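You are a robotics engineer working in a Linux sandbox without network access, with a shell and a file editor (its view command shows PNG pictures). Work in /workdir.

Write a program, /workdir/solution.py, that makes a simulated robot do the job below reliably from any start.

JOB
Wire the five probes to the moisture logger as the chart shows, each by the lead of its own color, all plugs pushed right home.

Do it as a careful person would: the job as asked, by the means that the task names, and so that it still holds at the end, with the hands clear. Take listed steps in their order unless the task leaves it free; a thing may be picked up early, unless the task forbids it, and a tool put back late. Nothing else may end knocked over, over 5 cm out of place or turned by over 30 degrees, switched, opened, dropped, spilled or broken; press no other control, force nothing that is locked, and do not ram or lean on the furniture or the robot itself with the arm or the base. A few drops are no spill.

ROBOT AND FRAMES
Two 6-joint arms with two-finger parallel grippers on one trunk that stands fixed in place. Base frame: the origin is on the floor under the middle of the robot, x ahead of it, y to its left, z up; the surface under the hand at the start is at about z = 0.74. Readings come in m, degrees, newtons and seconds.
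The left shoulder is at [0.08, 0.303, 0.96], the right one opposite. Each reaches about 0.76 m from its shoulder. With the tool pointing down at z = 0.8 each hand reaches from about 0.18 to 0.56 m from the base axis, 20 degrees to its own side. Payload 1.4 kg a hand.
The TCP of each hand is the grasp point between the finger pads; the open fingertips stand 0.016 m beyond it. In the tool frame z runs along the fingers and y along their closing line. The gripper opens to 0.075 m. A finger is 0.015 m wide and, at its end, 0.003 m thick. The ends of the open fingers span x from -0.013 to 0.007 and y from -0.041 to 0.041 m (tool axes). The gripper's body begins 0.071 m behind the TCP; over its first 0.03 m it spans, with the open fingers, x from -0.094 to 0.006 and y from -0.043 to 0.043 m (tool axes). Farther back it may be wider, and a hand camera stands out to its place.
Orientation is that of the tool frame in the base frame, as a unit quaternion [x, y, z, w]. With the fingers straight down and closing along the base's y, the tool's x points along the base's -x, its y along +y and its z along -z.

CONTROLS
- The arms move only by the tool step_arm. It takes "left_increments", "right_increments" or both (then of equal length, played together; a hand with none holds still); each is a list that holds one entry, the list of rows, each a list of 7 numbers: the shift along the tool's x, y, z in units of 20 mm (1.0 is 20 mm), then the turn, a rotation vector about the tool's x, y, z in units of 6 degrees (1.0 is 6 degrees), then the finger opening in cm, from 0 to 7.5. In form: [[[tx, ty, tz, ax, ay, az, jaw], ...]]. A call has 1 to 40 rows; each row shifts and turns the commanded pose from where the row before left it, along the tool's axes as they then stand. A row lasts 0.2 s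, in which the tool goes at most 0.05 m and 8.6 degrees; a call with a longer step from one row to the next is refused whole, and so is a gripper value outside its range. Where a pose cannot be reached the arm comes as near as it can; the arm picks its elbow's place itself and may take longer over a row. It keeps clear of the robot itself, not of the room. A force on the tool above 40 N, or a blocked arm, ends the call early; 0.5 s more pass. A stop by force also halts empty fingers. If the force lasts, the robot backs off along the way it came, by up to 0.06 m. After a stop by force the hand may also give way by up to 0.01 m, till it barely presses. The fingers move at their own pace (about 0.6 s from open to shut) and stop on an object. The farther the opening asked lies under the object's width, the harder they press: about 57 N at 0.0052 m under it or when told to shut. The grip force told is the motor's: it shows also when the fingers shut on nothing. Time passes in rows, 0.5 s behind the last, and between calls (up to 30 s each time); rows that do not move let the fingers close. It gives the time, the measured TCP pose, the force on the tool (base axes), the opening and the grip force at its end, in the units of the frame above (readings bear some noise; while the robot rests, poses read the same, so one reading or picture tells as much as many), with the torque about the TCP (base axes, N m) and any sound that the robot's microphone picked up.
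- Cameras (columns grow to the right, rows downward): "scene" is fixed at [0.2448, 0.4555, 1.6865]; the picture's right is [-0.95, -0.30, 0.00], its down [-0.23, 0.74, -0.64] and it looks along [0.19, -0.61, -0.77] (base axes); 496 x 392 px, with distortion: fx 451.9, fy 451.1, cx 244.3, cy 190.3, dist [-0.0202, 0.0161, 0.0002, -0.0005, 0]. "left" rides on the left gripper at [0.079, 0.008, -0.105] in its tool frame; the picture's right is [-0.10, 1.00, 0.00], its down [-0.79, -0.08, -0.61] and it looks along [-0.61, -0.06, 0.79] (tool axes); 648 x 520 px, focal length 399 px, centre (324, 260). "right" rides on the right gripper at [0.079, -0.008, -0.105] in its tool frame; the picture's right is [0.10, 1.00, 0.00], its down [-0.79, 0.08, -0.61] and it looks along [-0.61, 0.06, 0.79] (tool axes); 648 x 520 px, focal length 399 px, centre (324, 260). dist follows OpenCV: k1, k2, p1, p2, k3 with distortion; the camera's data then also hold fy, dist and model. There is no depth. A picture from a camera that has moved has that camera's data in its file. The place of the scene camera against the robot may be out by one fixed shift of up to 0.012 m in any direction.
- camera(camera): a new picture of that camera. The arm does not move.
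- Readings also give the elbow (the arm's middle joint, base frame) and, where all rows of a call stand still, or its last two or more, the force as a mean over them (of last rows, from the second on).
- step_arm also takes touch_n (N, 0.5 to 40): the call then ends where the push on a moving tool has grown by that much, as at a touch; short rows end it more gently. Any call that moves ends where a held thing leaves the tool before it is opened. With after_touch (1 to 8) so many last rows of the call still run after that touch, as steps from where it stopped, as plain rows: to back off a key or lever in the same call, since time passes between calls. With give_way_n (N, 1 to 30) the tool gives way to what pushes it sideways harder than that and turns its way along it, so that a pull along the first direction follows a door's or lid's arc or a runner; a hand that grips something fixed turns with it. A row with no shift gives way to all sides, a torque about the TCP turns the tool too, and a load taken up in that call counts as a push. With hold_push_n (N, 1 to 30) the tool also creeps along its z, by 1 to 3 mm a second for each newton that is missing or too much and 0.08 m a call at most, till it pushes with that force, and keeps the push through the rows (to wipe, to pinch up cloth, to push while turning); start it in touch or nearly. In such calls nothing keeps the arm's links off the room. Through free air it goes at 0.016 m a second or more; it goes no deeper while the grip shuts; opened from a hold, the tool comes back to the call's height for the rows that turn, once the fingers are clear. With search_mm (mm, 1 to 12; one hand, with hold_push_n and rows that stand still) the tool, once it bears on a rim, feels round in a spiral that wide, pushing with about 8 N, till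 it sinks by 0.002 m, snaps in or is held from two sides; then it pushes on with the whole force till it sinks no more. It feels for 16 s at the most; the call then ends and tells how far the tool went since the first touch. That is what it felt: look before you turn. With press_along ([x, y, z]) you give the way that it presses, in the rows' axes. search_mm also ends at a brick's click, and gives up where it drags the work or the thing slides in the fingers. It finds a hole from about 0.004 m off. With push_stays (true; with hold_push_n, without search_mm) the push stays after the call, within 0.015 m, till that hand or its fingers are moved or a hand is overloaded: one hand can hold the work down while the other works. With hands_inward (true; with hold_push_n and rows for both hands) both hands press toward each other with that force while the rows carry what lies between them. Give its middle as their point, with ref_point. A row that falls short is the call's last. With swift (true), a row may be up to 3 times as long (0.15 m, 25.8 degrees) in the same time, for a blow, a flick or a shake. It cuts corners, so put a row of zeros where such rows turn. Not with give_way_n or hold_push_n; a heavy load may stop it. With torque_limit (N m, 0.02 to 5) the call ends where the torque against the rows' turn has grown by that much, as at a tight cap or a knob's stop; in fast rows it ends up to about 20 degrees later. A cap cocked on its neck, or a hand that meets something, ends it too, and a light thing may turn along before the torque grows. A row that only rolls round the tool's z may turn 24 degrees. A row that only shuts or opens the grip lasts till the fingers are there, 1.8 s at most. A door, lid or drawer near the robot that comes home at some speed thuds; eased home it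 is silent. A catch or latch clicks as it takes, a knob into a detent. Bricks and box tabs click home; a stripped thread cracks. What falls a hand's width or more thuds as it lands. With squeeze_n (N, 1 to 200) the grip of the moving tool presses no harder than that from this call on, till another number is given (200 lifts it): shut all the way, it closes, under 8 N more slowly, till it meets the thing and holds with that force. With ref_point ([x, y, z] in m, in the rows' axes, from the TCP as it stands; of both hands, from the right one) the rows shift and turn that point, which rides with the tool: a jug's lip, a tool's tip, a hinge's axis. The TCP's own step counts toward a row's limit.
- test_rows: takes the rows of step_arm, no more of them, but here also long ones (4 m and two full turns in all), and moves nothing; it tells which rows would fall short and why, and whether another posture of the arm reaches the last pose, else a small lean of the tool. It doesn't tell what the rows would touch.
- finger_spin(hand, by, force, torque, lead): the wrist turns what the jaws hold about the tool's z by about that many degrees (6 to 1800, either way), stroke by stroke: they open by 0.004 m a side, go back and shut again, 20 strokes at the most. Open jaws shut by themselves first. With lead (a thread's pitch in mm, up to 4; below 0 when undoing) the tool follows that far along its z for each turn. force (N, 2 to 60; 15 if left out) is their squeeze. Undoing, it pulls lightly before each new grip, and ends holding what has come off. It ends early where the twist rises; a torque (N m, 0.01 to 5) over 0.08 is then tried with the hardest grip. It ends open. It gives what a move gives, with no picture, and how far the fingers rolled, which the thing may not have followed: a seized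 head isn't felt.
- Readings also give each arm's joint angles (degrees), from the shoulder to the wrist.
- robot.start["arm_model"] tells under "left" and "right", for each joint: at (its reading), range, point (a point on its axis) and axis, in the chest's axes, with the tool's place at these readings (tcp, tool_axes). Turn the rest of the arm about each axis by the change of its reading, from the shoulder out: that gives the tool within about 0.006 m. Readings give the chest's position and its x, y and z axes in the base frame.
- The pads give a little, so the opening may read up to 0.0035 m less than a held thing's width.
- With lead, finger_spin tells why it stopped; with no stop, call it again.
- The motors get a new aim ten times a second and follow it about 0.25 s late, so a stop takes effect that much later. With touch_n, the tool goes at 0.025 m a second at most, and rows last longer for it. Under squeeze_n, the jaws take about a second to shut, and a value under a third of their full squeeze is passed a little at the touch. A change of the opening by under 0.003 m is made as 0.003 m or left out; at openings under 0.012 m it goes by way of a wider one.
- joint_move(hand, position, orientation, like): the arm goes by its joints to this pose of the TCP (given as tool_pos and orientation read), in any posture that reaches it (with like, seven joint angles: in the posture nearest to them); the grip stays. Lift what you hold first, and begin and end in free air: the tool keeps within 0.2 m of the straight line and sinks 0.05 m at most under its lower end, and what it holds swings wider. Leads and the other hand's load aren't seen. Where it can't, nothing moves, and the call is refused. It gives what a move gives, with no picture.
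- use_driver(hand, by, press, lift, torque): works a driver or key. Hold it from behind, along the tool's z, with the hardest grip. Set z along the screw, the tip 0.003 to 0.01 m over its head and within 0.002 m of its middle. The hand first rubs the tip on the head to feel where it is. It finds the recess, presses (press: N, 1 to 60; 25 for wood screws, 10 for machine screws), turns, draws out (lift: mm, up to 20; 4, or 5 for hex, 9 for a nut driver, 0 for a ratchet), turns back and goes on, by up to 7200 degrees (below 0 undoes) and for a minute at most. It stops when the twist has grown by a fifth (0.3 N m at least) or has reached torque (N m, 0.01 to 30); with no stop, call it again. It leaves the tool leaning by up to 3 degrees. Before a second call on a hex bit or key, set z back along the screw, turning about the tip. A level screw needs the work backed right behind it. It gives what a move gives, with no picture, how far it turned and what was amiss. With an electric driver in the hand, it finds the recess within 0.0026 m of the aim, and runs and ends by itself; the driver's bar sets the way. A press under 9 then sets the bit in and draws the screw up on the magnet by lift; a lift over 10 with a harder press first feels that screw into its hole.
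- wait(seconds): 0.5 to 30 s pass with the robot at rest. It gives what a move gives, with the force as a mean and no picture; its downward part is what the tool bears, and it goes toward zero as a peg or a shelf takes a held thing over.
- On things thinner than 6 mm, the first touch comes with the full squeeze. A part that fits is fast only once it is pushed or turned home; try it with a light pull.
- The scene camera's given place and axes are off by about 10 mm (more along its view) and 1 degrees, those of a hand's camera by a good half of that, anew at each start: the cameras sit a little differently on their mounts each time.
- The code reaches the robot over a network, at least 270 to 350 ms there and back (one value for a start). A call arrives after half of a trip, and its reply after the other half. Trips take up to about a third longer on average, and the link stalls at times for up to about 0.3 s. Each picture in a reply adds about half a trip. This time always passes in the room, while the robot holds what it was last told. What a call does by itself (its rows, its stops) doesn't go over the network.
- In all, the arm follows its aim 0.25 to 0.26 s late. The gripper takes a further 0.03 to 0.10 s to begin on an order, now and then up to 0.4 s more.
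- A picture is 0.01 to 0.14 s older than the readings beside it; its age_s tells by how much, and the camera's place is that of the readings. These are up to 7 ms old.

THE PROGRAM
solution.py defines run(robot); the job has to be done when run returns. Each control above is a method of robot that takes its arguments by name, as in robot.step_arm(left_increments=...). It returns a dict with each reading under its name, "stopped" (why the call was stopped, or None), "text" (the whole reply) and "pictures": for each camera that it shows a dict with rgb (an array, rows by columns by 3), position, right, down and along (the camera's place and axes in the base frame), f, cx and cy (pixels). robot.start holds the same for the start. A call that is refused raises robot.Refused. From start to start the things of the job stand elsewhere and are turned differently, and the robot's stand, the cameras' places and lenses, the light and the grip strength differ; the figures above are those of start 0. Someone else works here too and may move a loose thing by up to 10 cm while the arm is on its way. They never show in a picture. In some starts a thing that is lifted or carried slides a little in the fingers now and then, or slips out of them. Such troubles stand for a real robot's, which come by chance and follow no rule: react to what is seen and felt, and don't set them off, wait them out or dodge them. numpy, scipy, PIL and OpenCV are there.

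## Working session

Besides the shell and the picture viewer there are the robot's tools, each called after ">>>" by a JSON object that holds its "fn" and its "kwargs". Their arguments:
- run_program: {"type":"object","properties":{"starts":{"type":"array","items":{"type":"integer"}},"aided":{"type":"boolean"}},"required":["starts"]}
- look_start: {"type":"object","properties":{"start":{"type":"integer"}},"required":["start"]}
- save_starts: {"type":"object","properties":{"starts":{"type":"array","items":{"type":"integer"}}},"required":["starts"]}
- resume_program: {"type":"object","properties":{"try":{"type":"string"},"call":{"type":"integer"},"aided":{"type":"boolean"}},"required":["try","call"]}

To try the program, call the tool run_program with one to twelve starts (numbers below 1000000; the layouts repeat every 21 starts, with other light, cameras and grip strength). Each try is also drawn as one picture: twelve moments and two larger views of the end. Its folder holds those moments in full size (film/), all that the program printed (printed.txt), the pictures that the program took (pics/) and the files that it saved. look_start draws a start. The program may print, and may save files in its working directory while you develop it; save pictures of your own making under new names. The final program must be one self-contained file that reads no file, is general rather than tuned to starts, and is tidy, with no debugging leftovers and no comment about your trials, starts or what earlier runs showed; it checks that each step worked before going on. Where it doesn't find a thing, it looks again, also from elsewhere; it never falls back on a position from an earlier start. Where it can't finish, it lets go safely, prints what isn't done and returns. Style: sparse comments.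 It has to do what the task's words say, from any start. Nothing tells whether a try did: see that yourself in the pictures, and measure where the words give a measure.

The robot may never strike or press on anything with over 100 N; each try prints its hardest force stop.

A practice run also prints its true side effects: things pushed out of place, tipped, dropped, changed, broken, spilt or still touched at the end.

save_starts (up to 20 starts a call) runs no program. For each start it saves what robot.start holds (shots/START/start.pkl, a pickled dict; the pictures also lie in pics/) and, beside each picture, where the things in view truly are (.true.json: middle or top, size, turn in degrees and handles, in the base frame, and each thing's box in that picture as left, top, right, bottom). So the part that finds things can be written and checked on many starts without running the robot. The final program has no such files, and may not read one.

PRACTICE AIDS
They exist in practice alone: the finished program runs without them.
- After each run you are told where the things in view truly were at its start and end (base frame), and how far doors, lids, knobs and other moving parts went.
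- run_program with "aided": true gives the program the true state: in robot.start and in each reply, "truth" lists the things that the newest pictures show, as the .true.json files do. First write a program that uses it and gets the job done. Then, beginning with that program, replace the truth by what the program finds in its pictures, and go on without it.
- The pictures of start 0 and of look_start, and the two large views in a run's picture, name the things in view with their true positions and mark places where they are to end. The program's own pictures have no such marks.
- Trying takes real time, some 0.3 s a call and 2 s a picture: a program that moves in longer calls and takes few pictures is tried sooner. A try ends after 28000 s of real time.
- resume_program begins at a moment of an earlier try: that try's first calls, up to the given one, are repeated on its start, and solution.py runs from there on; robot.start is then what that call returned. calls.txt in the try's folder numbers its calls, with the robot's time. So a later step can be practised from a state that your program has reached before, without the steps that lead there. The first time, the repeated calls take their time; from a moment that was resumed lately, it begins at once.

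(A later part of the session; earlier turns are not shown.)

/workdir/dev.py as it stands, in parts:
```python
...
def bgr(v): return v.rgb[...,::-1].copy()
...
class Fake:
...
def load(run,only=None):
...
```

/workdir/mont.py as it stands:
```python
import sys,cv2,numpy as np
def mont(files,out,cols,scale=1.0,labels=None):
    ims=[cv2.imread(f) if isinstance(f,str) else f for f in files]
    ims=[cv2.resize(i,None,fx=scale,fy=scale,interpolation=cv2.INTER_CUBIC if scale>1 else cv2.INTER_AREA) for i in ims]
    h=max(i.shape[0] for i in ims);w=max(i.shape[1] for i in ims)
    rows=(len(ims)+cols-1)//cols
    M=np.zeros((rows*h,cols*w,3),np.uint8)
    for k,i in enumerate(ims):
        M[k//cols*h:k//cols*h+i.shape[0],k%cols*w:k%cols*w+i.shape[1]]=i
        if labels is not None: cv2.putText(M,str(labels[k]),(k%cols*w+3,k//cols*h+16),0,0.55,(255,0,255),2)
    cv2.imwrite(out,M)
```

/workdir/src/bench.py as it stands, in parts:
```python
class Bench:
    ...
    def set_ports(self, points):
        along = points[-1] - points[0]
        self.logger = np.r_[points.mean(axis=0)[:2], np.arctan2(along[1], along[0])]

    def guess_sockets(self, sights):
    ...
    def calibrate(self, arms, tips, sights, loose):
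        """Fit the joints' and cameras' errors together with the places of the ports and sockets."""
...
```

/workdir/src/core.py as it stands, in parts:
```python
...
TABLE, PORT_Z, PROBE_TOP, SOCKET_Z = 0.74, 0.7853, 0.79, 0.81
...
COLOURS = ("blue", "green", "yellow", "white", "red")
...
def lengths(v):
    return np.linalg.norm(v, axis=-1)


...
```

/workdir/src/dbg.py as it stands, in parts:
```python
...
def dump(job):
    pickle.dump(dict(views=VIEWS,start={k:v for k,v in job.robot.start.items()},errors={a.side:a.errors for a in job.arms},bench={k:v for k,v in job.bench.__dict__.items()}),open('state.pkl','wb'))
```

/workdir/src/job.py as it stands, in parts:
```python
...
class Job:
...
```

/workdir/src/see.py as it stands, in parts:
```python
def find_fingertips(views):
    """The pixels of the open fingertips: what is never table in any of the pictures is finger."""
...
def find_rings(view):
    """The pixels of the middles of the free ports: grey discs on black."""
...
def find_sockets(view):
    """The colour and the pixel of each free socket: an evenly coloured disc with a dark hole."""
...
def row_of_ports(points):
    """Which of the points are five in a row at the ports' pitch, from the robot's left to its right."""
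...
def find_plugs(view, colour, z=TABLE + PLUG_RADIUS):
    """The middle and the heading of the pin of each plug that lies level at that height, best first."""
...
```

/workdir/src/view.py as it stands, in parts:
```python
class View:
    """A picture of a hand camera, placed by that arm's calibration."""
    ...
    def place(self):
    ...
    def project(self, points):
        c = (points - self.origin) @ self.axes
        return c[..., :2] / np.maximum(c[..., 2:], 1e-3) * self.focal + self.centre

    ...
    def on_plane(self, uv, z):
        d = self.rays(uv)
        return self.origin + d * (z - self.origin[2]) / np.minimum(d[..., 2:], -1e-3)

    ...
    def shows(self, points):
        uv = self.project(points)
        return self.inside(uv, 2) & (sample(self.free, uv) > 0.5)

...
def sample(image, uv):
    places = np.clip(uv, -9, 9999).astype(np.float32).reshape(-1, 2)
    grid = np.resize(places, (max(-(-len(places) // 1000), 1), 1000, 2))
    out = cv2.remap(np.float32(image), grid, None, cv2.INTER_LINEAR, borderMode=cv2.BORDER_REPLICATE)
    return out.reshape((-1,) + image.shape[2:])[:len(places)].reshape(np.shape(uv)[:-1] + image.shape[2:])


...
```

```bash
cd /workdir && cat >> dev.py <<'EOF'
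def load_rec(s):
    f=f'v/rec{s}.pkl'
    r=Fake(); r.start=pickle.load(open(f'shots/{s}/start.pkl','rb')); job=Job(r); views=[]
    for k,e in enumerate(pickle.load(open(f'runs/012_start{s}/rec.pkl','rb'))):
        a=job.arms[e['side']=='right']; a.opening=e['opening']; v=View(e['pic'],a); v.n=k; v.truth=e['truth']; views.append(v)
    b=job.bench
    if not os.path.exists(f):
        sights=[(v,find_rings(v),find_sockets(v)) for v in views]
        for v,rings,_ in sights:
            P=v.on_plane(rings,PORT_Z); row=row_of_ports(P)
            if row is not None: b.set_ports(P[row])
        tips=[]
        for a in job.arms:
            own=[v for v in views[:12] if v.arm is a]; tips.append((own[0],find_fingertips(own)))
        b.guess_sockets(sights)
        for l in(True,False): b.calibrate(job.arms,tips,sights,l)
        pickle.dump((b.logger,b.sockets,[a.errors for a in job.arms]),open(f,'wb'))
    b.logger,b.sockets,E=pickle.load(open(f,'rb'))
    for a,e in zip(job.arms,E): a.errors=e
    for v in views: v.place()
    return job,views
def mosaic(job,V,z=0.743,cell=0.0015):
    y0=job.bench.logger[1]
    xs=np.arange(0.85,0.22,-cell); ys=np.arange(y0+0.62,y0-0.55,-cell)
    P=np.dstack(np.meshgrid(xs,ys,[z],indexing='ij')); best=np.zeros(P.shape[:2]); im=np.zeros(P.shape,np.uint8)
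    for v in V:
        d=v.origin-P; w=d[...,2]/lengths(d)*v.shows(P); m=w>best; best[m]=w[m]; im[m]=sample(bgr(v),v.project(P))[m]
    return im,lambda p:np.stack([(ys[0]-p[...,1])/cell,(xs[0]-p[...,0])/cell],-1)
BGR=dict(blue=(255,120,0),green=(0,255,0),yellow=(0,255,255),white=(255,255,255),red=(0,0,255))
EOF
cat > t6.py <<'EOF'
from dev import *
ims=[]
for s in sys.argv[1:]:
    job,V=load(s) if '_' in s else load_rec(int(s))
    im,px=mosaic(job,V); t0=time.time(); bad=0; n=0; E=[]
    for v in V:
        for c in COLOURS:
            T=np.reshape([t['centre'] for w in V for t in w.truth if t['name']==c+' probe plug'],(-1,3))
            for p,a,sc,g in find_plugs(v,c):
                cv2.arrowedLine(im,tuple(np.int32(px(p))),tuple(np.int32(px(p+a*0.05))),BGR[c],1,cv2.LINE_AA)
                d=lengths(T-p).min() if len(T) else 1; n+=1
                if d>0.03 or a[1]<0.3: bad+=1; print('  ',s,v.n,c,p*1000,a,round(sc,2),round(g,2))
                else: E.append((sc,g))
    print(s,n,bad,np.round(np.percentile(E,[5,50],axis=0),2).tolist(),round(time.time()-t0,1)); ims.append(im)
mont(ims,'v/a.png',2,1.2,labels=sys.argv[1:])
EOF
python3 t6.py 22 23 24 26 33 013_start0 2>&1 | grep -v "^calib\|^left\|^right"
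```

```text
   22 0 yellow [592.4 412.  746.5] [-0.5 -0.9  0. ] 2.01 0.25
   22 0 white [611.5 434.1 746.5] [1.  0.2 0. ] 2.12 0.31
   22 0 white [564.6 435.2 746.5] [ 1.  -0.1  0. ] 2.1 0.34
   22 1 white [692.  437.7 746.5] [1.  0.2 0. ] 2.12 0.41
   22 1 red [623.6 595.1 746.5] [1.  0.2 0. ] 2.08 0.66
   22 2 green [538.7  69.8 746.5] [ 0.5 -0.9  0. ] 2.02 0.34
   22 2 green [517.1  61.3 746.5] [ 0.5 -0.9  0. ] 2.02 0.44
   22 2 white [730.7 -92.2 746.5] [ 0.8 -0.6  0. ] 2.11 0.25
   22 2 white [734.  -77.5 746.5] [ 0.9 -0.5  0. ] 2.1 0.22
   22 3 yellow [342.  189.1 746.5] [ 0. -1.  0.] 2.24 0.38
   22 3 yellow [344.2  50.8 746.5] [ 0. -1.  0.] 2.01 0.31
   22 4 yellow [346.9 182.8 746.5] [ 0. -1.  0.] 2.18 0.31
   22 4 yellow [395.4 191.3 746.5] [ 0. -1.  0.] 2.16 0.41
   22 4 white [ 403.1 -150.8  746.5] [-1. -0.  0.] 2.14 0.31
   22 4 white [ 488.9 -109.5  746.5] [0.7 0.7 0. ] 2.1 0.28
   22 5 blue [ 411.3 -389.8  746.5] [ 0. -1.  0.] 2.11 0.5
   22 5 blue [540.1 -98.2 746.5] [ 0.6 -0.8  0. ] 2.03 0.47
   22 5 green [546.8 102.  746.5] [ 0.5 -0.9  0. ] 2.11 0.31
   22 5 white [ 425.9 -304.8  746.5] [0. 1. 0.] 2.35 0.53
   22 5 white [ 428.  -189.5  746.5] [ 0.2 -1.   0. ] 2.24 0.53
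   22 5 white [ 361.6 -145.1  746.5] [1. 0. 0.] 2.17 0.44
   22 5 white [ 364.  -248.   746.5] [ 1.  -0.1  0. ] 2.17 0.31
   22 6 yellow [ 276.7 -611.   746.5] [-0. -1.  0.] 2.14 0.5
   22 6 white [ 495.9 -524.9  746.5] [-1.   0.2  0. ] 2.17 0.41
   22 6 white [ 491.7 -472.9  746.5] [-1.  -0.1  0. ] 2.14 0.47
   22 6 white [ 452.5 -505.3  746.5] [-0.1  1.   0. ] 2.09 0.22
   22 6 white [ 467.8 -514.   746.5] [0.8 0.6 0. ] 2.08 0.47
   22 7 white [ 480.9 -470.9  746.5] [-1.  -0.2  0. ] 2.22 0.31
   22 7 white [ 467.6 -519.1  746.5] [ 0.9 -0.3  0. ] 2.17 0.34
   22 7 white [ 508.6 -491.7  746.5] [-0.4  0.9  0. ] 2.16 0.28
   22 7 white [ 481.5 -494.8  746.5] [ 0.3 -1.   0. ] 2.08 0.31
   22 8 green [ 604.4 -189.2  746.5] [ 0.6 -0.8  0. ] 2.04 0.25
   22 8 yellow [ 534.7 -342.5  746.5] [ 1.  -0.2  0. ] 2.01 0.34
   22 8 white [ 487.8 -491.5  746.5] [ 0.6 -0.8  0. ] 2.15 0.28
   22 8 white [ 726.1 -150.8  746.5] [1.  0.3 0. ] 2.15 0.44
   22 8 white [ 719.8 -179.9  746.5] [1.  0.1 0. ] 2.15 0.25
   22 8 white [ 474.8 -182.5  746.5] [ 0.6 -0.8  0. ] 2.12 0.16
   22 9 yellow [ 274.9 -513.3  746.5] [ 0. -1.  0.] 2.28 0.38
   22 9 white [ 449.5 -496.2  746.5] [-0.2 -1.   0. ] 2.15 0.34
   22 9 white [ 378.2 -246.3  746.5] [ 1. -0.  0.] 2.13 0.34
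   22 9 white [405.1 -92.6 746.5] [-1.  -0.1  0. ] 2.08 0.41
   22 9 white [495.4 -17.2 746.5] [ 0.6 -0.8  0. ] 2.06 0.38
   22 10 green [ 605.2 -186.6  746.5] [ 0.2 -1.   0. ] 2.13 0.41
   22 10 green [ 639.1 -168.8  746.5] [ 0.3 -1.   0. ] 2.05 0.38
   22 10 yellow [354.7  32.5 746.5] [0. 1. 0.] 2.03 0.34
   22 10 white [ 489.5 -239.3  746.5] [0.2 1.  0. ] 2.18 0.22
   22 10 white [ 440.5 -273.7  746.5] [0. 1. 0.] 2.11 0.62
   22 10 white [ 524.  -251.5  746.5] [0.3 0.9 0. ] 2.07 0.25
   22 10 white [ 378.6 -106.3  746.5] [ 1. -0.  0.] 2.03 0.56
   22 11 green [ 643.3 -171.8  746.5] [ 0.3 -1.   0. ] 2.12 0.44
   22 11 yellow [349.5 185.8 746.5] [ 0.1 -1.   0. ] 2.03 0.38
   22 11 yellow [397.6 188.9 746.5] [ 0.1 -1.   0. ] 2.02 0.38
   22 11 white [ 746.  -241.4  746.5] [-1.   0.3  0. ] 2.21 0.44
   22 11 white [762.3  12.9 746.5] [1.  0.1 0. ] 2.15 0.25
   22 11 white [ 728.  -143.1  746.5] [ 1.  -0.1  0. ] 2.14 0.25
   22 11 red [ 548.7 -222.8  746.5] [ 0.3 -1.   0. ] 2.0 0.25
   22 12 blue [ 361.3 -387.2  746.5] [ 0. -1.  0.] 2.5 0.56
   22 12 green [ 648.9 -167.6  746.5] [ 0.2 -1.   0. ] 2.07 0.34
   22 12 white [ 490.2 -243.   746.5] [0.2 1.  0. ] 2.13 0.28
   22 12 white [ 440.  -271.3  746.5] [-0.  1.  0.] 2.1 0.59
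   22 12 white [ 374.8 -258.9  746.5] [ 1. -0.  0.] 2.07 0.34
   22 12 white [ 702.1 -201.5  746.5] [-0.5  0.9  0. ] 2.06 0.31
   22 13 blue [ 407.2 -393.4  746.5] [-0. -1.  0.] 2.47 0.59
   22 13 blue [ 360.4 -386.4  746.5] [-0. -1.  0.] 2.29 0.59
   22 13 white [ 385.6 -330.8  746.5] [-0.9 -0.4  0. ] 2.15 0.28
   22 13 white [ 387.  -275.   746.5] [-1.  -0.2  0. ] 2.14 0.34
   22 13 white [ 387.5 -222.   746.5] [-1.  -0.3  0. ] 2.12 0.31
   22 13 white [ 388.2 -169.8  746.5] [-1.  -0.2  0. ] 2.0 0.25
   22 14 blue [ 359.5 -398.3  746.5] [-0.2 -1.   0. ] 2.1 0.44
   22 14 red [ 590.5 -510.3  746.5] [ 0.3 -0.9  0. ] 2.07 0.5
   22 15 white [ 402.9 -143.7  746.5] [-1. -0.  0.] 2.19 0.12
   22 15 white [ 372.3 -252.9  746.5] [1. 0. 0.] 2.1 0.31
   22 15 white [ 401.8 -198.5  746.5] [-1.   0.1  0. ] 2.08 0.09
   22 15 white [ 400.8 -308.2  746.5] [-0.9 -0.3  0. ] 2.07 0.12
   22 16 white [ 773.9 -242.7  746.5] [ 1.  -0.2  0. ] 2.07 0.62
   22 16 white [ 795.1 -240.9  746.5] [-1.  -0.2  0. ] 2.05 0.47
   22 16 white [ 704.6 -242.5  746.5] [ 0.3 -0.9  0. ] 2.03 0.28
   22 17 white [ 421.5 -162.1  746.5] [0. 1. 0.] 2.2 0.47
   22 17 white [386.3 -82.9 746.5] [-1.   0.2  0. ] 2.16 0.25
   22 17 white [ 386.3 -139.1  746.5] [-1.  0.  0.] 2.15 0.34
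   22 17 white [ 384.7 -192.7  746.5] [-1.   0.3  0. ] 2.1 0.31
   22 18 yellow [394.4 213.3 746.5] [ 0.1 -1.   0. ] 2.16 0.5
   22 18 white [392.6 -68.4 746.5] [-1. -0.  0.] 2.23 0.25
   22 18 white [ 392.  -130.1  746.5] [-1.   0.2  0. ] 2.22 0.22
   22 18 white [ 509.  -135.2  746.5] [0.9 0.4 0. ] 2.13 0.22
   22 18 white [ 491.6 -165.6  746.5] [ 0.6 -0.8  0. ] 2.09 0.31
   22 19 green [ 635.3 -167.5  746.5] [ 0.3 -1.   0. ] 2.04 0.38
   22 19 white [507.9 -16.2 746.5] [ 0.4 -0.9  0. ] 2.12 0.28
   22 19 white [ 409.3 -166.5  746.5] [-1.  -0.1  0. ] 2.12 0.06
   22 19 white [ 406.6 -230.1  746.5] [-1.   0.2  0. ] 2.07 0.16
   22 19 white [ 407.8 -286.3  746.5] [-1.  0.  0.] 2.07 0.22
22 124 91 [[2.24, 0.44], [2.5, 0.59]] 5.2
   23 1 white [645.7 807.7 746.5] [-1.  -0.2  0. ] 2.3 0.44
   23 2 red [642.6 516.8 746.5] [1.  0.3 0. ] 2.04 0.41
   23 4 white [ 277.8 -131.9  746.5] [0.3 1.  0. ] 2.21 0.41
   23 4 white [ 479.7 -187.   746.5] [0.4 0.9 0. ] 2.03 0.28
   23 5 green [526.   23.7 746.5] [ 0. -1.  0.] 2.08 0.34
   23 5 green [540.2  29.6 746.5] [ 0.9 -0.3  0. ] 2.08 0.28
   23 5 white [ 417.  -379.9  746.5] [0.1 1.  0. ] 2.46 0.59
   23 5 white [ 423.5 -265.6  746.5] [ 0.2 -1.   0. ] 2.18 0.53
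   23 5 white [588.9  10.9 746.5] [-0.3 -0.9  0. ] 2.14 0.5
   23 6 yellow [ 259.8 -631.8  746.5] [-0. -1.  0.] 2.02 0.28
   23 6 white [ 482.5 -471.6  746.5] [0. 1. 0.] 2.08 0.31
   23 6 white [ 689.5 -476.1  746.5] [ 1.  -0.3  0. ] 2.07 0.25
   23 6 white [ 697.9 -421.6  746.5] [1.  0.1 0. ] 2.04 0.25
   23 6 white [ 694.9 -432.4  746.5] [ 1. -0.  0.] 2.02 0.31
   23 7 white [ 500.9 -535.8  746.5] [-0.6 -0.8  0. ] 2.24 0.34
   23 7 white [ 843.  -357.9  746.5] [1.  0.2 0. ] 2.22 0.56
   23 7 white [ 845.6 -331.5  746.5] [0.9 0.4 0. ] 2.17 0.56
   23 7 white [ 536.5 -573.8  746.5] [-0.9 -0.4  0. ] 2.14 0.31
   23 8 yellow [ 529.3 -464.5  746.5] [-0.1 -1.   0. ] 2.02 0.22
   23 8 white [ 513.4 -553.   746.5] [-1.  -0.2  0. ] 2.18 0.41
   23 8 white [ 729.9 -219.6  746.5] [1.  0.1 0. ] 2.17 0.25
   23 9 green [ 601.4 -304.3  746.5] [ 0.5 -0.9  0. ] 2.08 0.28
   23 9 yellow [ 260.6 -545.5  746.5] [-0. -1.  0.] 2.22 0.34
   23 9 yellow [ 285.9 -164.3  746.5] [-0.9 -0.3  0. ] 2.02 0.34
   23 9 white [ 370.4 -320.6  746.5] [ 1. -0.  0.] 2.15 0.34
   23 9 white [ 497.4 -573.4  746.5] [0.6 0.8 0. ] 2.11 0.38
   23 9 white [ 375.  -166.   746.5] [1. 0. 0.] 2.03 0.5
   23 9 white [ 479.5 -559.6  746.5] [ 0.1 -1.   0. ] 2.03 0.31
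   23 10 yellow [280.8 -90.6 746.5] [-0.5 -0.9  0. ] 2.03 0.31
   23 10 white [ 493.7 -175.1  746.5] [-0.3  1.   0. ] 2.07 0.25
   23 10 white [ 405.9 -281.3  746.5] [-1.  0.  0.] 2.01 0.28
   23 10 white [ 272.6 -147.6  746.5] [-0.7  0.7  0. ] 2.01 0.19
   23 10 white [ 408.2 -230.7  746.5] [-1.   0.1  0. ] 2.0 0.41
   23 11 blue [ 519.2 -130.2  746.5] [1.  0.2 0. ] 2.02 0.38
   23 11 white [594.    9.4 746.5] [-0.3 -0.9  0. ] 2.29 0.5
   23 11 white [ 728.7 -223.7  746.5] [ 1.  -0.2  0. ] 2.1 0.25
   23 11 white [ 760.2 -246.2  746.5] [0. 1. 0.] 2.09 0.41
   23 12 yellow [382.  -26.7 746.5] [-0.8 -0.6  0. ] 2.03 0.22
   23 12 white [ 527.4 -561.1  746.5] [-1.  -0.2  0. ] 2.24 0.44
   23 12 white [ 575.  -319.8  746.5] [0. 1. 0.] 2.1 0.28
   23 12 white [ 537.5 -510.4  746.5] [0.5 0.9 0. ] 2.09 0.16
   23 12 white [ 368.3 -324.7  746.5] [ 1. -0.  0.] 2.06 0.34
   23 13 white [ 376.  -399.   746.5] [-1.  -0.2  0. ] 2.21 0.34
   23 13 white [ 380.1 -290.9  746.5] [-1.  -0.2  0. ] 2.13 0.34
   23 13 white [ 382.1 -237.7  746.5] [-1.  -0.1  0. ] 2.08 0.28
   23 13 white [ 378.9 -348.9  746.5] [-1.  -0.1  0. ] 2.08 0.28
   23 14 white [ 385.8 -350.8  746.5] [-1.  -0.1  0. ] 2.23 0.31
   23 14 white [ 387.5 -292.8  746.5] [-1. -0.  0.] 2.22 0.28
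   23 14 white [ 759.7 -558.   746.5] [-0.8  0.6  0. ] 2.19 0.66
   23 14 white [ 535.9 -399.9  746.5] [1.  0.3 0. ] 2.11 0.22
   23 15 white [ 398.1 -213.4  746.5] [-1.   0.1  0. ] 2.15 0.16
   23 15 white [ 392.3 -266.9  746.5] [-1.   0.2  0. ] 2.13 0.31
   23 15 white [ 551.2 -511.1  746.5] [-0.2  1.   0. ] 2.1 0.19
   23 15 white [ 392.4 -371.   746.5] [-1.   0.2  0. ] 2.08 0.06
   23 16 yellow [ 278.3 -163.1  746.5] [-0.8  0.5  0. ] 2.01 0.09
   23 16 white [ 787.6 -418.   746.5] [-1. -0.  0.] 2.14 0.16
   23 16 white [ 789.8 -381.4  746.5] [-0.5  0.9  0. ] 2.12 0.16
   23 16 white [ 519.9 -354.1  746.5] [0.5 0.9 0. ] 2.11 0.22
   23 16 white [ 839.8 -421.6  746.5] [-0.9  0.4  0. ] 2.1 0.38
   23 17 white [ 382.4 -151.   746.5] [-1.   0.2  0. ] 2.15 0.25
   23 17 white [ 379.6 -253.   746.5] [-1.   0.1  0. ] 2.08 0.34
   23 17 white [ 379.7 -202.8  746.5] [-0.9 -0.3  0. ] 2.08 0.34
   23 17 white [ 463.3 -311.1  746.5] [ 1.  -0.3  0. ] 2.03 0.12
   23 18 white [ 386.6 -195.8  746.5] [-1.  0.  0.] 2.18 0.31
   23 18 white [ 271.9 -147.5  746.5] [-0.9  0.5  0. ] 2.12 0.25
   23 19 white [ 485.7 -357.2  746.5] [0.4 0.9 0. ] 2.17 0.19
   23 19 white [ 406.3 -178.5  746.5] [-1.   0.2  0. ] 2.13 0.06
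   23 19 white [ 403.7 -288.   746.5] [-1.  0.  0.] 2.12 0.06
   23 19 white [ 404.7 -234.4  746.5] [-1.  -0.3  0. ] 2.07 0.09
23 106 69 [[2.29, 0.49], [2.5, 0.59]] 4.7
   24 0 white [592.5 432.7 746.5] [ 1.  -0.1  0. ] 2.13 0.34
   24 2 yellow [471.8 155.8 746.5] [-0.7 -0.7  0. ] 2.11 0.22
   24 2 white [791.4 -66.3 746.5] [-0.3  0.9  0. ] 2.17 0.22
   24 2 white [751.2 -33.5 746.5] [ 1.  -0.1  0. ] 2.17 0.41
   24 4 yellow [480.7 180.8 746.5] [-0.3 -0.9  0. ] 2.04 0.34
   24 4 white [ 500.7 -107.8  746.5] [0.6 0.8 0. ] 2.07 0.34
   24 5 blue [549.3 -83.6 746.5] [ 0.7 -0.7  0. ] 2.04 0.41
   24 5 green [ 639.  -198.9  746.5] [ 0.6 -0.8  0. ] 2.22 0.69
   24 5 green [558.9 100.3 746.5] [ 0.3 -1.   0. ] 2.07 0.41
   24 5 white [ 499.8 -290.7  746.5] [0.9 0.5 0. ] 2.17 0.12
   24 5 white [ 525.7 -123.8  746.5] [-0.1  1.   0. ] 2.11 0.31
   24 6 white [ 510.9 -524.3  746.5] [-0.6 -0.8  0. ] 2.18 0.44
   24 6 white [ 479.1 -498.8  746.5] [0.8 0.6 0. ] 2.14 0.38
   24 7 white [ 499.1 -517.   746.5] [ 1. -0.  0.] 2.22 0.31
   24 7 white [ 480.9 -544.5  746.5] [0.6 0.8 0. ] 2.14 0.22
   24 7 white [ 482.4 -558.4  746.5] [ 0.9 -0.4  0. ] 2.13 0.28
   24 7 white [ 537.1 -552.4  746.5] [-0.6 -0.8  0. ] 2.1 0.22
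   24 8 yellow [ 552.5 -380.5  746.5] [ 0.4 -0.9  0. ] 2.12 0.22
   24 8 yellow [ 534.  -395.7  746.5] [ 1.  -0.3  0. ] 2.05 0.28
   24 8 white [748.2   8.8 746.5] [ 0.1 -1.   0. ] 2.13 0.41
   24 8 white [760.2  20.  746.5] [ 1.  -0.2  0. ] 2.1 0.22
   24 8 white [ 780.9 -292.7  746.5] [ 1. -0.  0.] 2.07 0.28
   24 8 white [ 772.7 -175.4  746.5] [1.  0.2 0. ] 2.05 0.25
   24 8 red [ 535.8 -187.9  746.5] [0.3 0.9 0. ] 2.02 0.31
   24 9 white [ 516.9 -540.8  746.5] [-0.9 -0.4  0. ] 2.16 0.47
   24 9 white [499.  -10.9 746.5] [ 0.4 -0.9  0. ] 2.16 0.28
   24 9 white [ 381.8 -261.4  746.5] [1. 0. 0.] 2.15 0.38
   24 9 white [ 476.2 -545.3  746.5] [-0.1 -1.   0. ] 2.14 0.28
   24 9 red [ 547.  -176.2  746.5] [1.  0.2 0. ] 2.0 0.34
   24 10 yellow [440.2 179.1 746.5] [-0.2 -1.   0. ] 2.24 0.44
   24 10 yellow [437.9 161.  746.5] [0.3 1.  0. ] 2.19 0.31
   24 10 yellow [425.  137.1 746.5] [-0.5 -0.8  0. ] 2.02 0.44
   24 10 white [ 489.9 -240.9  746.5] [0.3 0.9 0. ] 2.14 0.28
   24 10 white [ 519.9 -250.1  746.5] [0.4 0.9 0. ] 2.09 0.25
   24 11 yellow [444.  178.3 746.5] [-0. -1.  0.] 2.13 0.44
   24 11 white [ 923.1 -203.7  746.5] [ 1. -0.  0.] 2.28 0.5
   24 11 white [ 912.8 -177.9  746.5] [-1. -0.  0.] 2.28 0.47
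   24 12 white [ 402.9 -169.6  746.5] [-1.   0.1  0. ] 2.09 0.34
   24 12 white [ 381.  -273.7  746.5] [1.  0.1 0. ] 2.04 0.25
   24 12 white [ 412.5 -319.1  746.5] [-1.   0.1  0. ] 2.02 0.09
   24 12 white [ 406.2 -117.7  746.5] [-1.   0.1  0. ] 2.02 0.16
   24 13 white [ 395.  -344.6  746.5] [-1.  -0.2  0. ] 2.19 0.31
   24 13 white [ 394.6 -293.7  746.5] [-1.  -0.2  0. ] 2.12 0.25
   24 13 white [ 575.3 -210.5  746.5] [-0. -1.  0.] 2.11 0.22
   24 13 white [ 479.  -246.9  746.5] [-0.  1.  0.] 2.1 0.16
   24 13 red [ 546.2 -219.   746.5] [ 0.7 -0.7  0. ] 2.0 0.19
   24 14 white [ 399.2 -293.5  746.5] [-1.  -0.2  0. ] 2.17 0.31
   24 14 white [ 397.  -235.9  746.5] [-1.  -0.1  0. ] 2.15 0.31
   24 14 white [ 619.2 -437.5  746.5] [-0.1 -1.   0. ] 2.06 0.31
   24 15 white [ 405.  -155.7  746.5] [-1.  0.  0.] 2.15 0.16
   24 15 white [ 403.4 -207.6  746.5] [-1.   0.2  0. ] 2.11 0.31
   24 15 white [ 379.1 -266.1  746.5] [1. 0. 0.] 2.09 0.31
   24 15 white [401.7 -93.5 746.5] [-1.  -0.2  0. ] 2.07 0.22
   24 16 yellow [428.8 143.6 746.5] [-0.6 -0.8  0. ] 2.07 0.28
   24 16 white [ 867.7 -336.   746.5] [ 1.  -0.2  0. ] 2.08 0.66
   24 16 white [ 776.  -324.7  746.5] [0.9 0.5 0. ] 2.01 0.22
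   24 17 white [385.5 -97.1 746.5] [-1.  0.  0.] 2.27 0.25
   24 17 white [ 386.8 -152.8  746.5] [-1.  0.  0.] 2.15 0.34
   24 17 white [ 363.2 -257.9  746.5] [1. 0. 0.] 2.12 0.31
   24 17 white [479.1 -52.5 746.5] [0.2 1.  0. ] 2.12 0.47
   24 18 yellow [443.3 194.8 746.5] [-0. -1.  0.] 2.09 0.53
   24 18 yellow [433.  142.1 746.5] [-0.4 -0.9  0. ] 2.04 0.38
   24 18 white [ 390.7 -145.9  746.5] [-0.9  0.4  0. ] 2.19 0.25
   24 18 white [ 535.  -130.1  746.5] [ 0.3 -0.9  0. ] 2.04 0.06
   24 19 white [ 413.6 -234.8  746.5] [-1.  -0.3  0. ] 2.1 0.12
   24 19 white [ 411.5 -179.6  746.5] [-1.  -0.2  0. ] 2.05 0.06
24 104 66 [[2.32, 0.53], [2.5, 0.67]] 4.5
   26 0 white [637.7 429.1 746.5] [-0.8  0.6  0. ] 2.11 0.38
   26 1 red [671.1 595.9 746.5] [1. 0. 0.] 2.11 0.72
   26 2 green [553.4  70.9 746.5] [ 0.6 -0.8  0. ] 2.06 0.38
   26 3 yellow [351.6 426.8 746.5] [-1.   0.3  0. ] 2.06 0.25
   26 3 yellow [430.7 -79.7 746.5] [-1.   0.2  0. ] 2.03 0.25
   26 4 yellow [454.4 -73.9 746.5] [0.5 0.8 0. ] 2.1 0.38
   26 4 yellow [418.9 -68.9 746.5] [-0.3  0.9  0. ] 2.02 0.31
   26 5 green [554.9 104.5 746.5] [ 1.  -0.3  0. ] 2.11 0.28
   26 5 green [543.6  84.1 746.5] [ 0.9 -0.4  0. ] 2.04 0.41
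   26 5 yellow [428.6 -78.2 746.5] [-0.8  0.6  0. ] 2.17 0.44
   26 5 yellow [458.3 -72.3 746.5] [0.4 0.9 0. ] 2.03 0.25
   26 5 white [ 439.3 -216.6  746.5] [-0.9  0.4  0. ] 2.1 0.34
   26 5 white [ 441.  -169.   746.5] [-1. -0.  0.] 2.09 0.34
< truncated lines 243-254 >
....] 2.17 0.28
   26 9 white [ 426.9 -267.8  746.5] [ 1. -0.  0.] 2.1 0.34
   26 9 white [ 616.9 -267.2  746.5] [-0.9  0.4  0. ] 2.07 0.28
   26 9 white [ 585.7 -277.6  746.5] [0.1 1.  0. ] 2.07 0.25
   26 9 white [ 431.1 -116.   746.5] [1.  0.3 0. ] 2.03 0.38
   26 10 yellow [428.9  94.3 746.5] [ 0.2 -1.   0. ] 2.3 0.41
   26 10 yellow [455.8 -74.5 746.5] [0.5 0.9 0. ] 2.14 0.31
   26 10 yellow [435.2  56.9 746.5] [-0.2  1.   0. ] 2.07 0.28
   26 10 white [ 424.7 -281.   746.5] [1.  0.1 0. ] 2.1 0.28
   26 11 blue [604.3 -82.4 746.5] [1.  0.2 0. ] 2.05 0.34
   26 11 yellow [436.3  93.7 746.5] [ 0.2 -1.   0. ] 2.11 0.41
   26 11 yellow [387.1  80.5 746.5] [ 0.5 -0.9  0. ] 2.04 0.12
   26 11 white [ 610.  -134.   746.5] [-0.7  0.7  0. ] 2.12 0.28
   26 11 white [ 577.4 -137.3  746.5] [0.1 1.  0. ] 2.12 0.25
   26 11 white [ 620.1 -249.9  746.5] [-1.   0.1  0. ] 2.1 0.25
   26 12 white [ 578.5 -287.6  746.5] [0.2 1.  0. ] 2.25 0.25
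   26 12 white [ 566.3 -133.1  746.5] [1.  0.1 0. ] 2.2 0.44
   26 12 white [ 556.7 -201.6  746.5] [-0.6 -0.8  0. ] 2.07 0.31
   26 12 white [ 521.1 -470.   746.5] [-1.  -0.2  0. ] 2.06 0.31
   26 13 white [ 423.2 -345.8  746.5] [-1.  -0.3  0. ] 2.16 0.28
   26 13 white [ 428.1 -237.1  746.5] [-1. -0.  0.] 2.13 0.31
   26 13 white [ 615.5 -252.1  746.5] [-0.9  0.5  0. ] 2.11 0.28
   26 13 white [ 615.  -281.1  746.5] [-0.5 -0.9  0. ] 2.1 0.28
   26 13 red [ 592.4 -261.6  746.5] [ 0.7 -0.7  0. ] 2.07 0.22
   26 14 white [ 430.7 -295.3  746.5] [-1.  -0.2  0. ] 2.16 0.25
   26 14 white [ 532.6 -286.6  746.5] [-0.1  1.   0. ] 2.05 0.12
   26 14 white [ 543.7 -418.7  746.5] [0.7 0.7 0. ] 2.04 0.22
   26 14 white [ 603.1 -314.7  746.5] [0.8 0.6 0. ] 2.0 0.16
   26 15 white [ 527.3 -381.4  746.5] [1.  0.2 0. ] 2.13 0.12
   26 15 white [ 550.7 -410.2  746.5] [-0.9 -0.4  0. ] 2.12 0.25
   26 15 white [ 413.6 -272.8  746.5] [ 1. -0.  0.] 2.12 0.31
   26 15 white [ 438.2 -329.   746.5] [-1.  -0.2  0. ] 2.11 0.31
   26 16 white [ 469.9 -221.8  746.5] [-1. -0.  0.] 2.05 0.19
   26 16 white [ 582.7 -284.1  746.5] [0.4 0.9 0. ] 2.04 0.25
   26 16 white [ 763.1 -323.3  746.5] [ 0.8 -0.5  0. ] 2.03 0.31
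   26 16 white [ 763.4 -312.4  746.5] [ 0.8 -0.6  0. ] 2.03 0.31
   26 17 white [ 432.6 -152.4  746.5] [-1.  -0.2  0. ] 2.16 0.34
   26 17 white [ 435.3 -100.3  746.5] [-1.   0.2  0. ] 2.14 0.31
   26 17 white [ 521.4 -216.7  746.5] [0.7 0.8 0. ] 2.12 0.12
   26 17 white [ 609.7 -188.2  746.5] [ 0. -1.  0.] 2.1 0.06
   26 18 white [ 440.6 -147.8  746.5] [-1. -0.  0.] 2.19 0.28
   26 18 white [ 438.8 -202.   746.5] [-1.  -0.1  0. ] 2.13 0.16
   26 18 white [ 554.2 -183.3  746.5] [0.8 0.6 0. ] 2.01 0.34
   26 19 white [ 447.3 -244.5  746.5] [-1.  -0.2  0. ] 2.12 0.31
   26 19 white [ 452.4 -186.1  746.5] [-1.   0.1  0. ] 2.08 0.09
   26 19 white [ 448.1 -305.1  746.5] [-1.  0.  0.] 2.07 0.19
   26 19 white [ 450.6 -130.2  746.5] [-1.  0.  0.] 2.05 0.28
26 92 71 [[2.33, 0.44], [2.5, 0.62]] 4.3
   33 0 white [608.  427.1 746.5] [-1.   0.1  0. ] 2.08 0.41
   33 2 green [582.3  61.7 746.5] [ 0.6 -0.8  0. ] 2.06 0.34
   33 2 yellow [431.1 161.3 746.5] [ 0.4 -0.9  0. ] 2.1 0.31
   33 2 yellow [468.5 189.7 746.5] [ 0.4 -0.9  0. ] 2.1 0.38
   33 2 white [ 760.2 -152.5  746.5] [ 0.9 -0.4  0. ] 2.11 0.22
   33 2 white [ 758.7 -117.5  746.5] [ 0.9 -0.5  0. ] 2.09 0.28
   33 4 yellow [472.2 189.2 746.5] [ 0.1 -1.   0. ] 2.06 0.19
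   33 4 yellow [432.9 162.3 746.5] [ 0.2 -1.   0. ] 2.0 0.22
   33 4 white [ 462.  -150.4  746.5] [-1.  -0.3  0. ] 2.08 0.5
   33 4 white [ 555.2 -110.4  746.5] [0.4 0.9 0. ] 2.05 0.31
   33 4 white [ 462.  -201.3  746.5] [-1.  -0.3  0. ] 2.02 0.56
   33 5 blue [ 462.4 -421.7  746.5] [ 0.4 -0.9  0. ] 2.42 0.66
   33 5 blue [ 420.3 -444.5  746.5] [ 0.3 -0.9  0. ] 2.42 0.44
   33 5 blue [604.6 -90.2 746.5] [ 0.7 -0.7  0. ] 2.01 0.47
   33 5 green [586.5  99.  746.5] [ 0.9 -0.4  0. ] 2.16 0.25
   33 5 green [562.5  90.  746.5] [ 0.2 -1.   0. ] 2.04 0.38
   33 5 yellow [480.9  12.1 746.5] [-0.9 -0.4  0. ] 2.08 0.28
   33 5 white [ 478.7 -206.2  746.5] [ 0.1 -1.   0. ] 2.18 0.41
   33 5 white [ 440.7 -199.4  746.5] [-1.   0.2  0. ] 2.1 0.31
   33 5 white [ 580.  -128.3  746.5] [0.3 1.  0. ] 2.09 0.25
   33 6 white [ 587.5 -473.4  746.5] [-0.9 -0.5  0. ] 2.25 0.5
   33 6 white [ 546.5 -508.   746.5] [ 0.6 -0.8  0. ] 2.14 0.34
   33 6 white [ 324.1 -598.5  746.5] [ 0.7 -0.7  0. ] 2.08 0.31
   33 6 white [ 621.6 -486.1  746.5] [-1.  0.  0.] 2.05 0.31
   33 7 white [ 879.5 -347.1  746.5] [1.  0.2 0. ] 2.21 0.47
   33 7 white [ 540.7 -503.5  746.5] [-0.2  1.   0. ] 2.2 0.38
   33 7 white [ 903.4 -338.1  746.5] [-1.  -0.2  0. ] 2.09 0.53
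   33 7 white [ 567.8 -477.6  746.5] [-0.7 -0.7  0. ] 2.09 0.31
   33 8 blue [ 461.9 -420.6  746.5] [ 0.4 -0.9  0. ] 2.35 0.66
   33 8 yellow [ 606.5 -368.6  746.5] [ 0.5 -0.9  0. ] 2.1 0.38
   33 8 white [ 519.7 -480.6  746.5] [0.6 0.8 0. ] 2.23 0.38
   33 8 white [ 578.  -485.9  746.5] [-0.7  0.7  0. ] 2.16 0.31
   33 8 white [ 769.6 -215.2  746.5] [1. 0. 0.] 2.12 0.25
   33 8 white [553.3   5.3 746.5] [ 0.4 -0.9  0. ] 2.09 0.28
   33 9 white [ 584.9 -331.4  746.5] [-0.2 -1.   0. ] 2.03 0.38
   33 9 white [427.9 -93.6 746.5] [1.  0.1 0. ] 2.03 0.41
   33 9 white [ 631.5 -413.   746.5] [0.2 1.  0. ] 2.03 0.31
   33 10 green [ 651.7 -196.5  746.5] [-0.4 -0.9  0. ] 2.37 0.59
   33 10 yellow [495.8  35.8 746.5] [-0.1  1.   0. ] 2.04 0.38
   33 10 yellow [430.  166.6 746.5] [ 0.8 -0.6  0. ] 2.02 0.28
   33 10 yellow [482.  146.4 746.5] [ 0.2 -1.   0. ] 2.02 0.41
   33 10 white [ 427.4 -112.8  746.5] [1.  0.1 0. ] 2.03 0.41
   33 10 white [ 431.  -261.9  746.5] [1. 0. 0.] 2.02 0.25
   33 10 white [ 573.3 -191.8  746.5] [-0. -1.  0.] 2.0 0.28
   33 11 yellow [498.4  35.7 746.5] [-0.1  1.   0. ] 2.19 0.44
   33 11 yellow [479.6   8.  746.5] [-0.9 -0.3  0. ] 2.06 0.28
   33 11 white [ 796.1 -181.8  746.5] [-0.4  0.9  0. ] 2.16 0.28
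   33 11 white [ 765.5 -206.   746.5] [ 1.  -0.1  0. ] 2.1 0.25
   33 11 white [ 632.5 -226.2  746.5] [-0. -1.  0.] 2.05 0.19
   33 11 white [ 764.5 -222.6  746.5] [ 1.  -0.1  0. ] 2.04 0.25
   33 12 green [ 653.3 -198.2  746.5] [-0.1 -1.   0. ] 2.21 0.41
   33 12 white [ 573.4 -485.4  746.5] [ 0.7 -0.7  0. ] 2.08 0.28
   33 12 white [ 422.7 -259.4  746.5] [1. 0. 0.] 2.07 0.34
   33 12 white [ 446.9 -209.2  746.5] [-1.   0.1  0. ] 2.03 0.38
   33 12 white [ 636.3 -209.1  746.5] [ 0.4 -0.9  0. ] 2.0 0.31
   33 12 red [ 611.3 -220.1  746.5] [ 1. -0.  0.] 2.03 0.44
   33 13 white [ 435.2 -329.4  746.5] [-1.  -0.2  0. ] 2.19 0.31
   33 13 white [ 434.1 -274.2  746.5] [-1.  -0.2  0. ] 2.13 0.25
   33 13 white [ 432.6 -220.1  746.5] [-1. -0.  0.] 2.09 0.34
   33 13 white [ 630.4 -237.1  746.5] [-0. -1.  0.] 2.04 0.25
   33 14 white [ 440.  -280.6  746.5] [-1.  -0.1  0. ] 2.22 0.25
   33 14 white [ 543.4 -268.   746.5] [0.7 0.7 0. ] 2.13 0.28
   33 14 white [ 438.1 -222.2  746.5] [-1.  -0.2  0. ] 2.09 0.28
   33 14 white [ 579.2 -303.4  746.5] [-0.6  0.8  0. ] 2.08 0.25
   33 14 red [ 655.3 -383.3  746.5] [ 0.7 -0.7  0. ] 2.35 0.5
   33 15 white [ 445.3 -143.7  746.5] [-1.   0.2  0. ] 2.21 0.12
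   33 15 white [ 519.1 -374.1  746.5] [ 1. -0.  0.] 2.13 0.19
   33 15 white [ 447.1 -309.2  746.5] [-0.9 -0.3  0. ] 2.13 0.31
   33 15 white [ 447.  -196.4  746.5] [-1.   0.3  0. ] 2.12 0.09
   33 16 white [ 560.8 -273.8  746.5] [1.  0.2 0. ] 2.11 0.06
   33 16 white [ 846.7 -282.7  746.5] [-0.9 -0.4  0. ] 2.07 0.31
   33 16 white [ 892.  -296.8  746.5] [ 0.1 -1.   0. ] 2.03 0.38
   33 16 white [600.4 190.9 746.5] [ 0.6 -0.8  0. ] 2.03 0.34
   33 17 white [428.4 -82.1 746.5] [-1.   0.2  0. ] 2.15 0.28
   33 17 white [ 530.  -233.7  746.5] [0.8 0.5 0. ] 2.12 0.22
   33 17 white [ 430.6 -192.8  746.5] [-1.   0.2  0. ] 2.11 0.31
   33 17 white [ 430.6 -132.7  746.5] [-1.  0.  0.] 2.1 0.28
   33 17 red [ 598.8 -194.4  746.5] [ 1.  -0.3  0. ] 2.01 0.22
   33 18 white [436.  -67.3 746.5] [-1. -0.  0.] 2.25 0.22
   33 18 white [ 437.6 -129.3  746.5] [-1.   0.2  0. ] 2.22 0.22
   33 18 white [ 437.1 -184.4  746.5] [-1.  -0.3  0. ] 2.12 0.16
   33 19 white [ 452.6 -166.8  746.5] [-1.  -0.1  0. ] 2.07 0.06
   33 19 white [ 454.1 -222.1  746.5] [-1.  -0.2  0. ] 2.07 0.16
   33 19 white [ 447.9 -111.4  746.5] [-1.  -0.2  0. ] 2.05 0.28
   33 19 white [ 453.7 -280.8  746.5] [-0.9 -0.4  0. ] 2.02 0.34
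33 108 85 [[2.46, 0.5], [2.5, 0.66]] 4.7
   013_start0 8 yellow [729.9 354.6 746.5] [-1. -0.  0.] 2.05 0.44
   013_start0 8 yellow [490.8  64.  746.5] [-0.2 -1.   0. ] 2.05 0.19
   013_start0 8 white [ 728.  -148.5  746.5] [ 0.8 -0.6  0. ] 2.16 0.25
   013_start0 8 white [750.    2.6 746.5] [ 0.9 -0.4  0. ] 2.15 0.22
   013_start0 10 yellow [376.9  -7.2 746.5] [ 0.5 -0.9  0. ] 2.04 0.38
   013_start0 10 white [482.7 324.2 746.5] [1.  0.1 0. ] 2.14 0.5
   013_start0 12 yellow [371.8  -0.6 746.5] [ 0.4 -0.9  0. ] 2.14 0.25
   013_start0 12 yellow [ 376.1 -138.4  746.5] [-1. -0.  0.] 2.11 0.22
   013_start0 14 green [ 606.5 -174.   746.5] [ 0.3 -1.   0. ] 2.2 0.56
   013_start0 14 green [ 648.8 -151.6  746.5] [ 0.4 -0.9  0. ] 2.18 0.62
   013_start0 14 green [549.5 -14.7 746.5] [ 0.3 -0.9  0. ] 2.14 0.38
   013_start0 14 yellow [ 392.8 -130.9  746.5] [0.5 0.9 0. ] 2.05 0.28
   013_start0 14 yellow [ 330.9 -138.4  746.5] [-0.8  0.6  0. ] 2.03 0.22
   013_start0 14 white [ 411.2 -375.9  746.5] [0. 1. 0.] 2.43 0.59
   013_start0 14 white [ 411.5 -260.8  746.5] [ 0. -1.  0.] 2.17 0.5
   013_start0 14 white [ 376.  -372.3  746.5] [-1.  -0.2  0. ] 2.15 0.44
   013_start0 19 yellow [ 520.5 -434.   746.5] [1.  0.2 0. ] 2.01 0.47
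   013_start0 19 white [ 497.6 -560.1  746.5] [-0.9  0.3  0. ] 2.23 0.41
   013_start0 19 white [ 846.5 -238.7  746.5] [-1.  -0.2  0. ] 2.22 0.34
   013_start0 19 white [ 815.3 -251.7  746.5] [1.  0.3 0. ] 2.12 0.47
   013_start0 19 white [ 471.2 -601.3  746.5] [ 0.7 -0.7  0. ] 2.1 0.31
   013_start0 21 blue [ 541.3 -127.2  746.5] [-0.2  1.   0. ] 2.04 0.41
   013_start0 21 yellow [ 513.4 -438.8  746.5] [ 0.8 -0.6  0. ] 2.02 0.31
   013_start0 21 white [ 722.4 -210.6  746.5] [1.  0.1 0. ] 2.13 0.22
   013_start0 21 white [746.9  43.  746.5] [-0.1 -1.   0. ] 2.13 0.41
   013_start0 21 white [ 725.  -190.3  746.5] [1.  0.2 0. ] 2.12 0.22
   013_start0 21 white [ 714.8 -253.2  746.5] [1.  0.2 0. ] 2.11 0.31
   013_start0 23 yellow [374.7  -6.2 746.5] [ 0.4 -0.9  0. ] 2.15 0.31
   013_start0 23 yellow [ 406.1 -119.8  746.5] [0.2 1.  0. ] 2.14 0.28
   013_start0 23 yellow [326.4  -7.6 746.5] [-0.2 -1.   0. ] 2.12 0.38
   013_start0 23 white [ 364.3 -165.1  746.5] [1. 0. 0.] 2.17 0.53
   013_start0 23 white [ 365.2 -320.2  746.5] [1. 0. 0.] 2.14 0.34
   013_start0 23 white [ 501.  -584.9  746.5] [-0.8 -0.5  0. ] 2.13 0.44
   013_start0 25 green [ 663.1 -191.9  746.5] [ 0.6 -0.8  0. ] 2.01 0.31
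   013_start0 25 yellow [373.9   0.4 746.5] [ 0.4 -0.9  0. ] 2.19 0.31
   013_start0 25 yellow [321.   -2.1 746.5] [-0.3 -0.9  0. ] 2.15 0.31
   013_start0 25 white [ 524.1 -196.7  746.5] [0.5 0.9 0. ] 2.05 0.16
   013_start0 25 white [ 586.1 -162.4  746.5] [0.1 1.  0. ] 2.04 0.38
   013_start0 27 blue [ 547.7 -157.4  746.5] [ 0.3 -0.9  0. ] 2.13 0.31
   013_start0 27 yellow [377.5  -0.2 746.5] [ 0.2 -1.   0. ] 2.1 0.38
   013_start0 27 white [ 727.4 -176.4  746.5] [ 1.  -0.1  0. ] 2.16 0.25
   013_start0 27 white [ 730.  -162.4  746.5] [ 1.  -0.1  0. ] 2.15 0.25
   013_start0 27 white [ 765.6 -148.5  746.5] [-0.2  1.   0. ] 2.15 0.25
   013_start0 27 white [ 731.4 -148.7  746.5] [1. 0. 0.] 2.14 0.25
   013_start0 30 yellow [373.2  -2.7 746.5] [ 0.4 -0.9  0. ] 2.17 0.31
   013_start0 30 yellow [ 405.3 -115.   746.5] [0.2 1.  0. ] 2.06 0.22
   013_start0 30 white [ 496.3 -575.3  746.5] [-0.4 -0.9  0. ] 2.19 0.44
   013_start0 30 white [ 460.2 -579.9  746.5] [-0.3 -1.   0. ] 2.1 0.28
   013_start0 30 white [ 362.4 -316.1  746.5] [ 1. -0.  0.] 2.08 0.31
   013_start0 30 white [ 426.  -327.6  746.5] [-0.  1.  0.] 2.03 0.62
   013_start0 33 blue [ 386.7 -460.3  746.5] [ 0.2 -1.   0. ] 2.34 0.53
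   013_start0 33 yellow [ 391.  -132.2  746.5] [0.5 0.9 0. ] 2.03 0.22
   013_start0 33 white [ 388.9 -355.   746.5] [-1.  -0.2  0. ] 2.11 0.38
   013_start0 33 white [ 430.7 -590.6  746.5] [ 0.5 -0.8  0. ] 2.07 0.28
   013_start0 33 white [ 388.7 -408.5  746.5] [-1.  -0.1  0. ] 2.07 0.31
   013_start0 33 white [ 478.7 -127.8  746.5] [ 1. -0.  0.] 2.06 0.31
   013_start0 35 white [ 418.6 -374.6  746.5] [-0.1  1.   0. ] 2.43 0.44
   013_start0 35 white [ 416.3 -285.8  746.5] [ 0.1 -1.   0. ] 2.24 0.44
   013_start0 35 white [ 381.3 -258.4  746.5] [-1.  -0.2  0. ] 2.16 0.28
   013_start0 35 white [ 416.2 -321.4  746.5] [-0.2  1.   0. ] 2.16 0.5
   013_start0 37 blue [ 500.7 -222.9  746.5] [ 0.2 -1.   0. ] 2.05 0.38
   013_start0 37 green [ 654.3 -154.7  746.5] [ 0.5 -0.8  0. ] 2.45 0.53
   013_start0 37 green [ 612.1 -175.4  746.5] [ 0.4 -0.9  0. ] 2.39 0.81
   013_start0 37 white [ 835.7 -407.3  746.5] [-0.7  0.7  0. ] 2.39 0.66
   013_start0 37 white [ 392.1 -328.6  746.5] [0.1 1.  0. ] 2.22 0.41
   013_start0 37 white [ 807.3 -372.8  746.5] [0.8 0.6 0. ] 2.21 0.31
   013_start0 37 white [ 355.5 -327.1  746.5] [-1. -0.  0.] 2.2 0.5
   013_start0 40 yellow [376.3  -4.7 746.5] [ 0.3 -1.   0. ] 2.17 0.47
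   013_start0 40 white [ 362.2 -160.5  746.5] [-1.  -0.1  0. ] 2.08 0.34
   013_start0 40 white [ 362.1 -213.8  746.5] [-1.  -0.2  0. ] 2.08 0.31
   013_start0 40 white [534.9 -93.1 746.5] [ 0.5 -0.9  0. ] 2.0 0.22
   013_start0 42 yellow [320.9  -8.7 746.5] [-0.4 -0.9  0. ] 2.07 0.22
   013_start0 42 white [ 377.4 -168.   746.5] [-1.   0.1  0. ] 2.08 0.28
   013_start0 42 white [ 377.3 -220.9  746.5] [-1.   0.2  0. ] 2.07 0.38
   013_start0 42 white [ 492.7 -118.3  746.5] [ 0.6 -0.8  0. ] 2.07 0.5
   013_start0 42 white [522.5 -98.3 746.5] [ 0.2 -1.   0. ] 2.07 0.25
   013_start0 44 green [ 657.7 -191.   746.5] [ 0.3 -0.9  0. ] 2.14 0.41
   013_start0 44 yellow [ 409.3 -119.5  746.5] [0.5 0.9 0. ] 2.06 0.31
   013_start0 44 white [ 712.1 -254.8  746.5] [1.  0.1 0. ] 2.11 0.28
   013_start0 44 white [ 511.8 -101.1  746.5] [ 0.2 -1.   0. ] 2.07 0.28
   013_start0 44 white [ 452.6 -448.5  746.5] [0.9 0.4 0. ] 2.04 0.25
   013_start0 44 white [ 700.1 -279.3  746.5] [ 0. -1.  0.] 2.03 0.31
   013_start0 46 white [ 358.  -320.7  746.5] [ 1. -0.  0.] 2.12 0.28
   013_start0 46 white [ 381.9 -370.6  746.5] [-1.  -0.2  0. ] 2.07 0.38
   013_start0 46 white [ 382.7 -157.9  746.5] [-1. -0.  0.] 2.07 0.28
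   013_start0 46 white [ 382.  -262.7  746.5] [-1.  -0.1  0. ] 2.06 0.19
   013_start0 48 white [ 374.4 -375.8  746.5] [-0.9 -0.4  0. ] 2.03 0.31
   013_start0 48 red [ 707.1 -472.4  746.5] [ 0.2 -1.   0. ] 2.2 0.5
   013_start0 50 green [ 671.8 -180.4  746.5] [ 0.2 -1.   0. ] 2.05 0.34
   013_start0 50 white [ 726.1 -190.7  746.5] [1. 0. 0.] 2.12 0.22
   013_start0 50 white [ 724.9 -201.8  746.5] [1.  0.1 0. ] 2.09 0.22
   013_start0 50 white [ 717.9 -245.9  746.5] [ 1.  -0.1  0. ] 2.08 0.25
   013_start0 50 white [ 731.9 -148.5  746.5] [1.  0.1 0. ] 2.08 0.25
013_start0 138 93 [[2.39, 0.5], [2.5, 0.66]] 6.3
```

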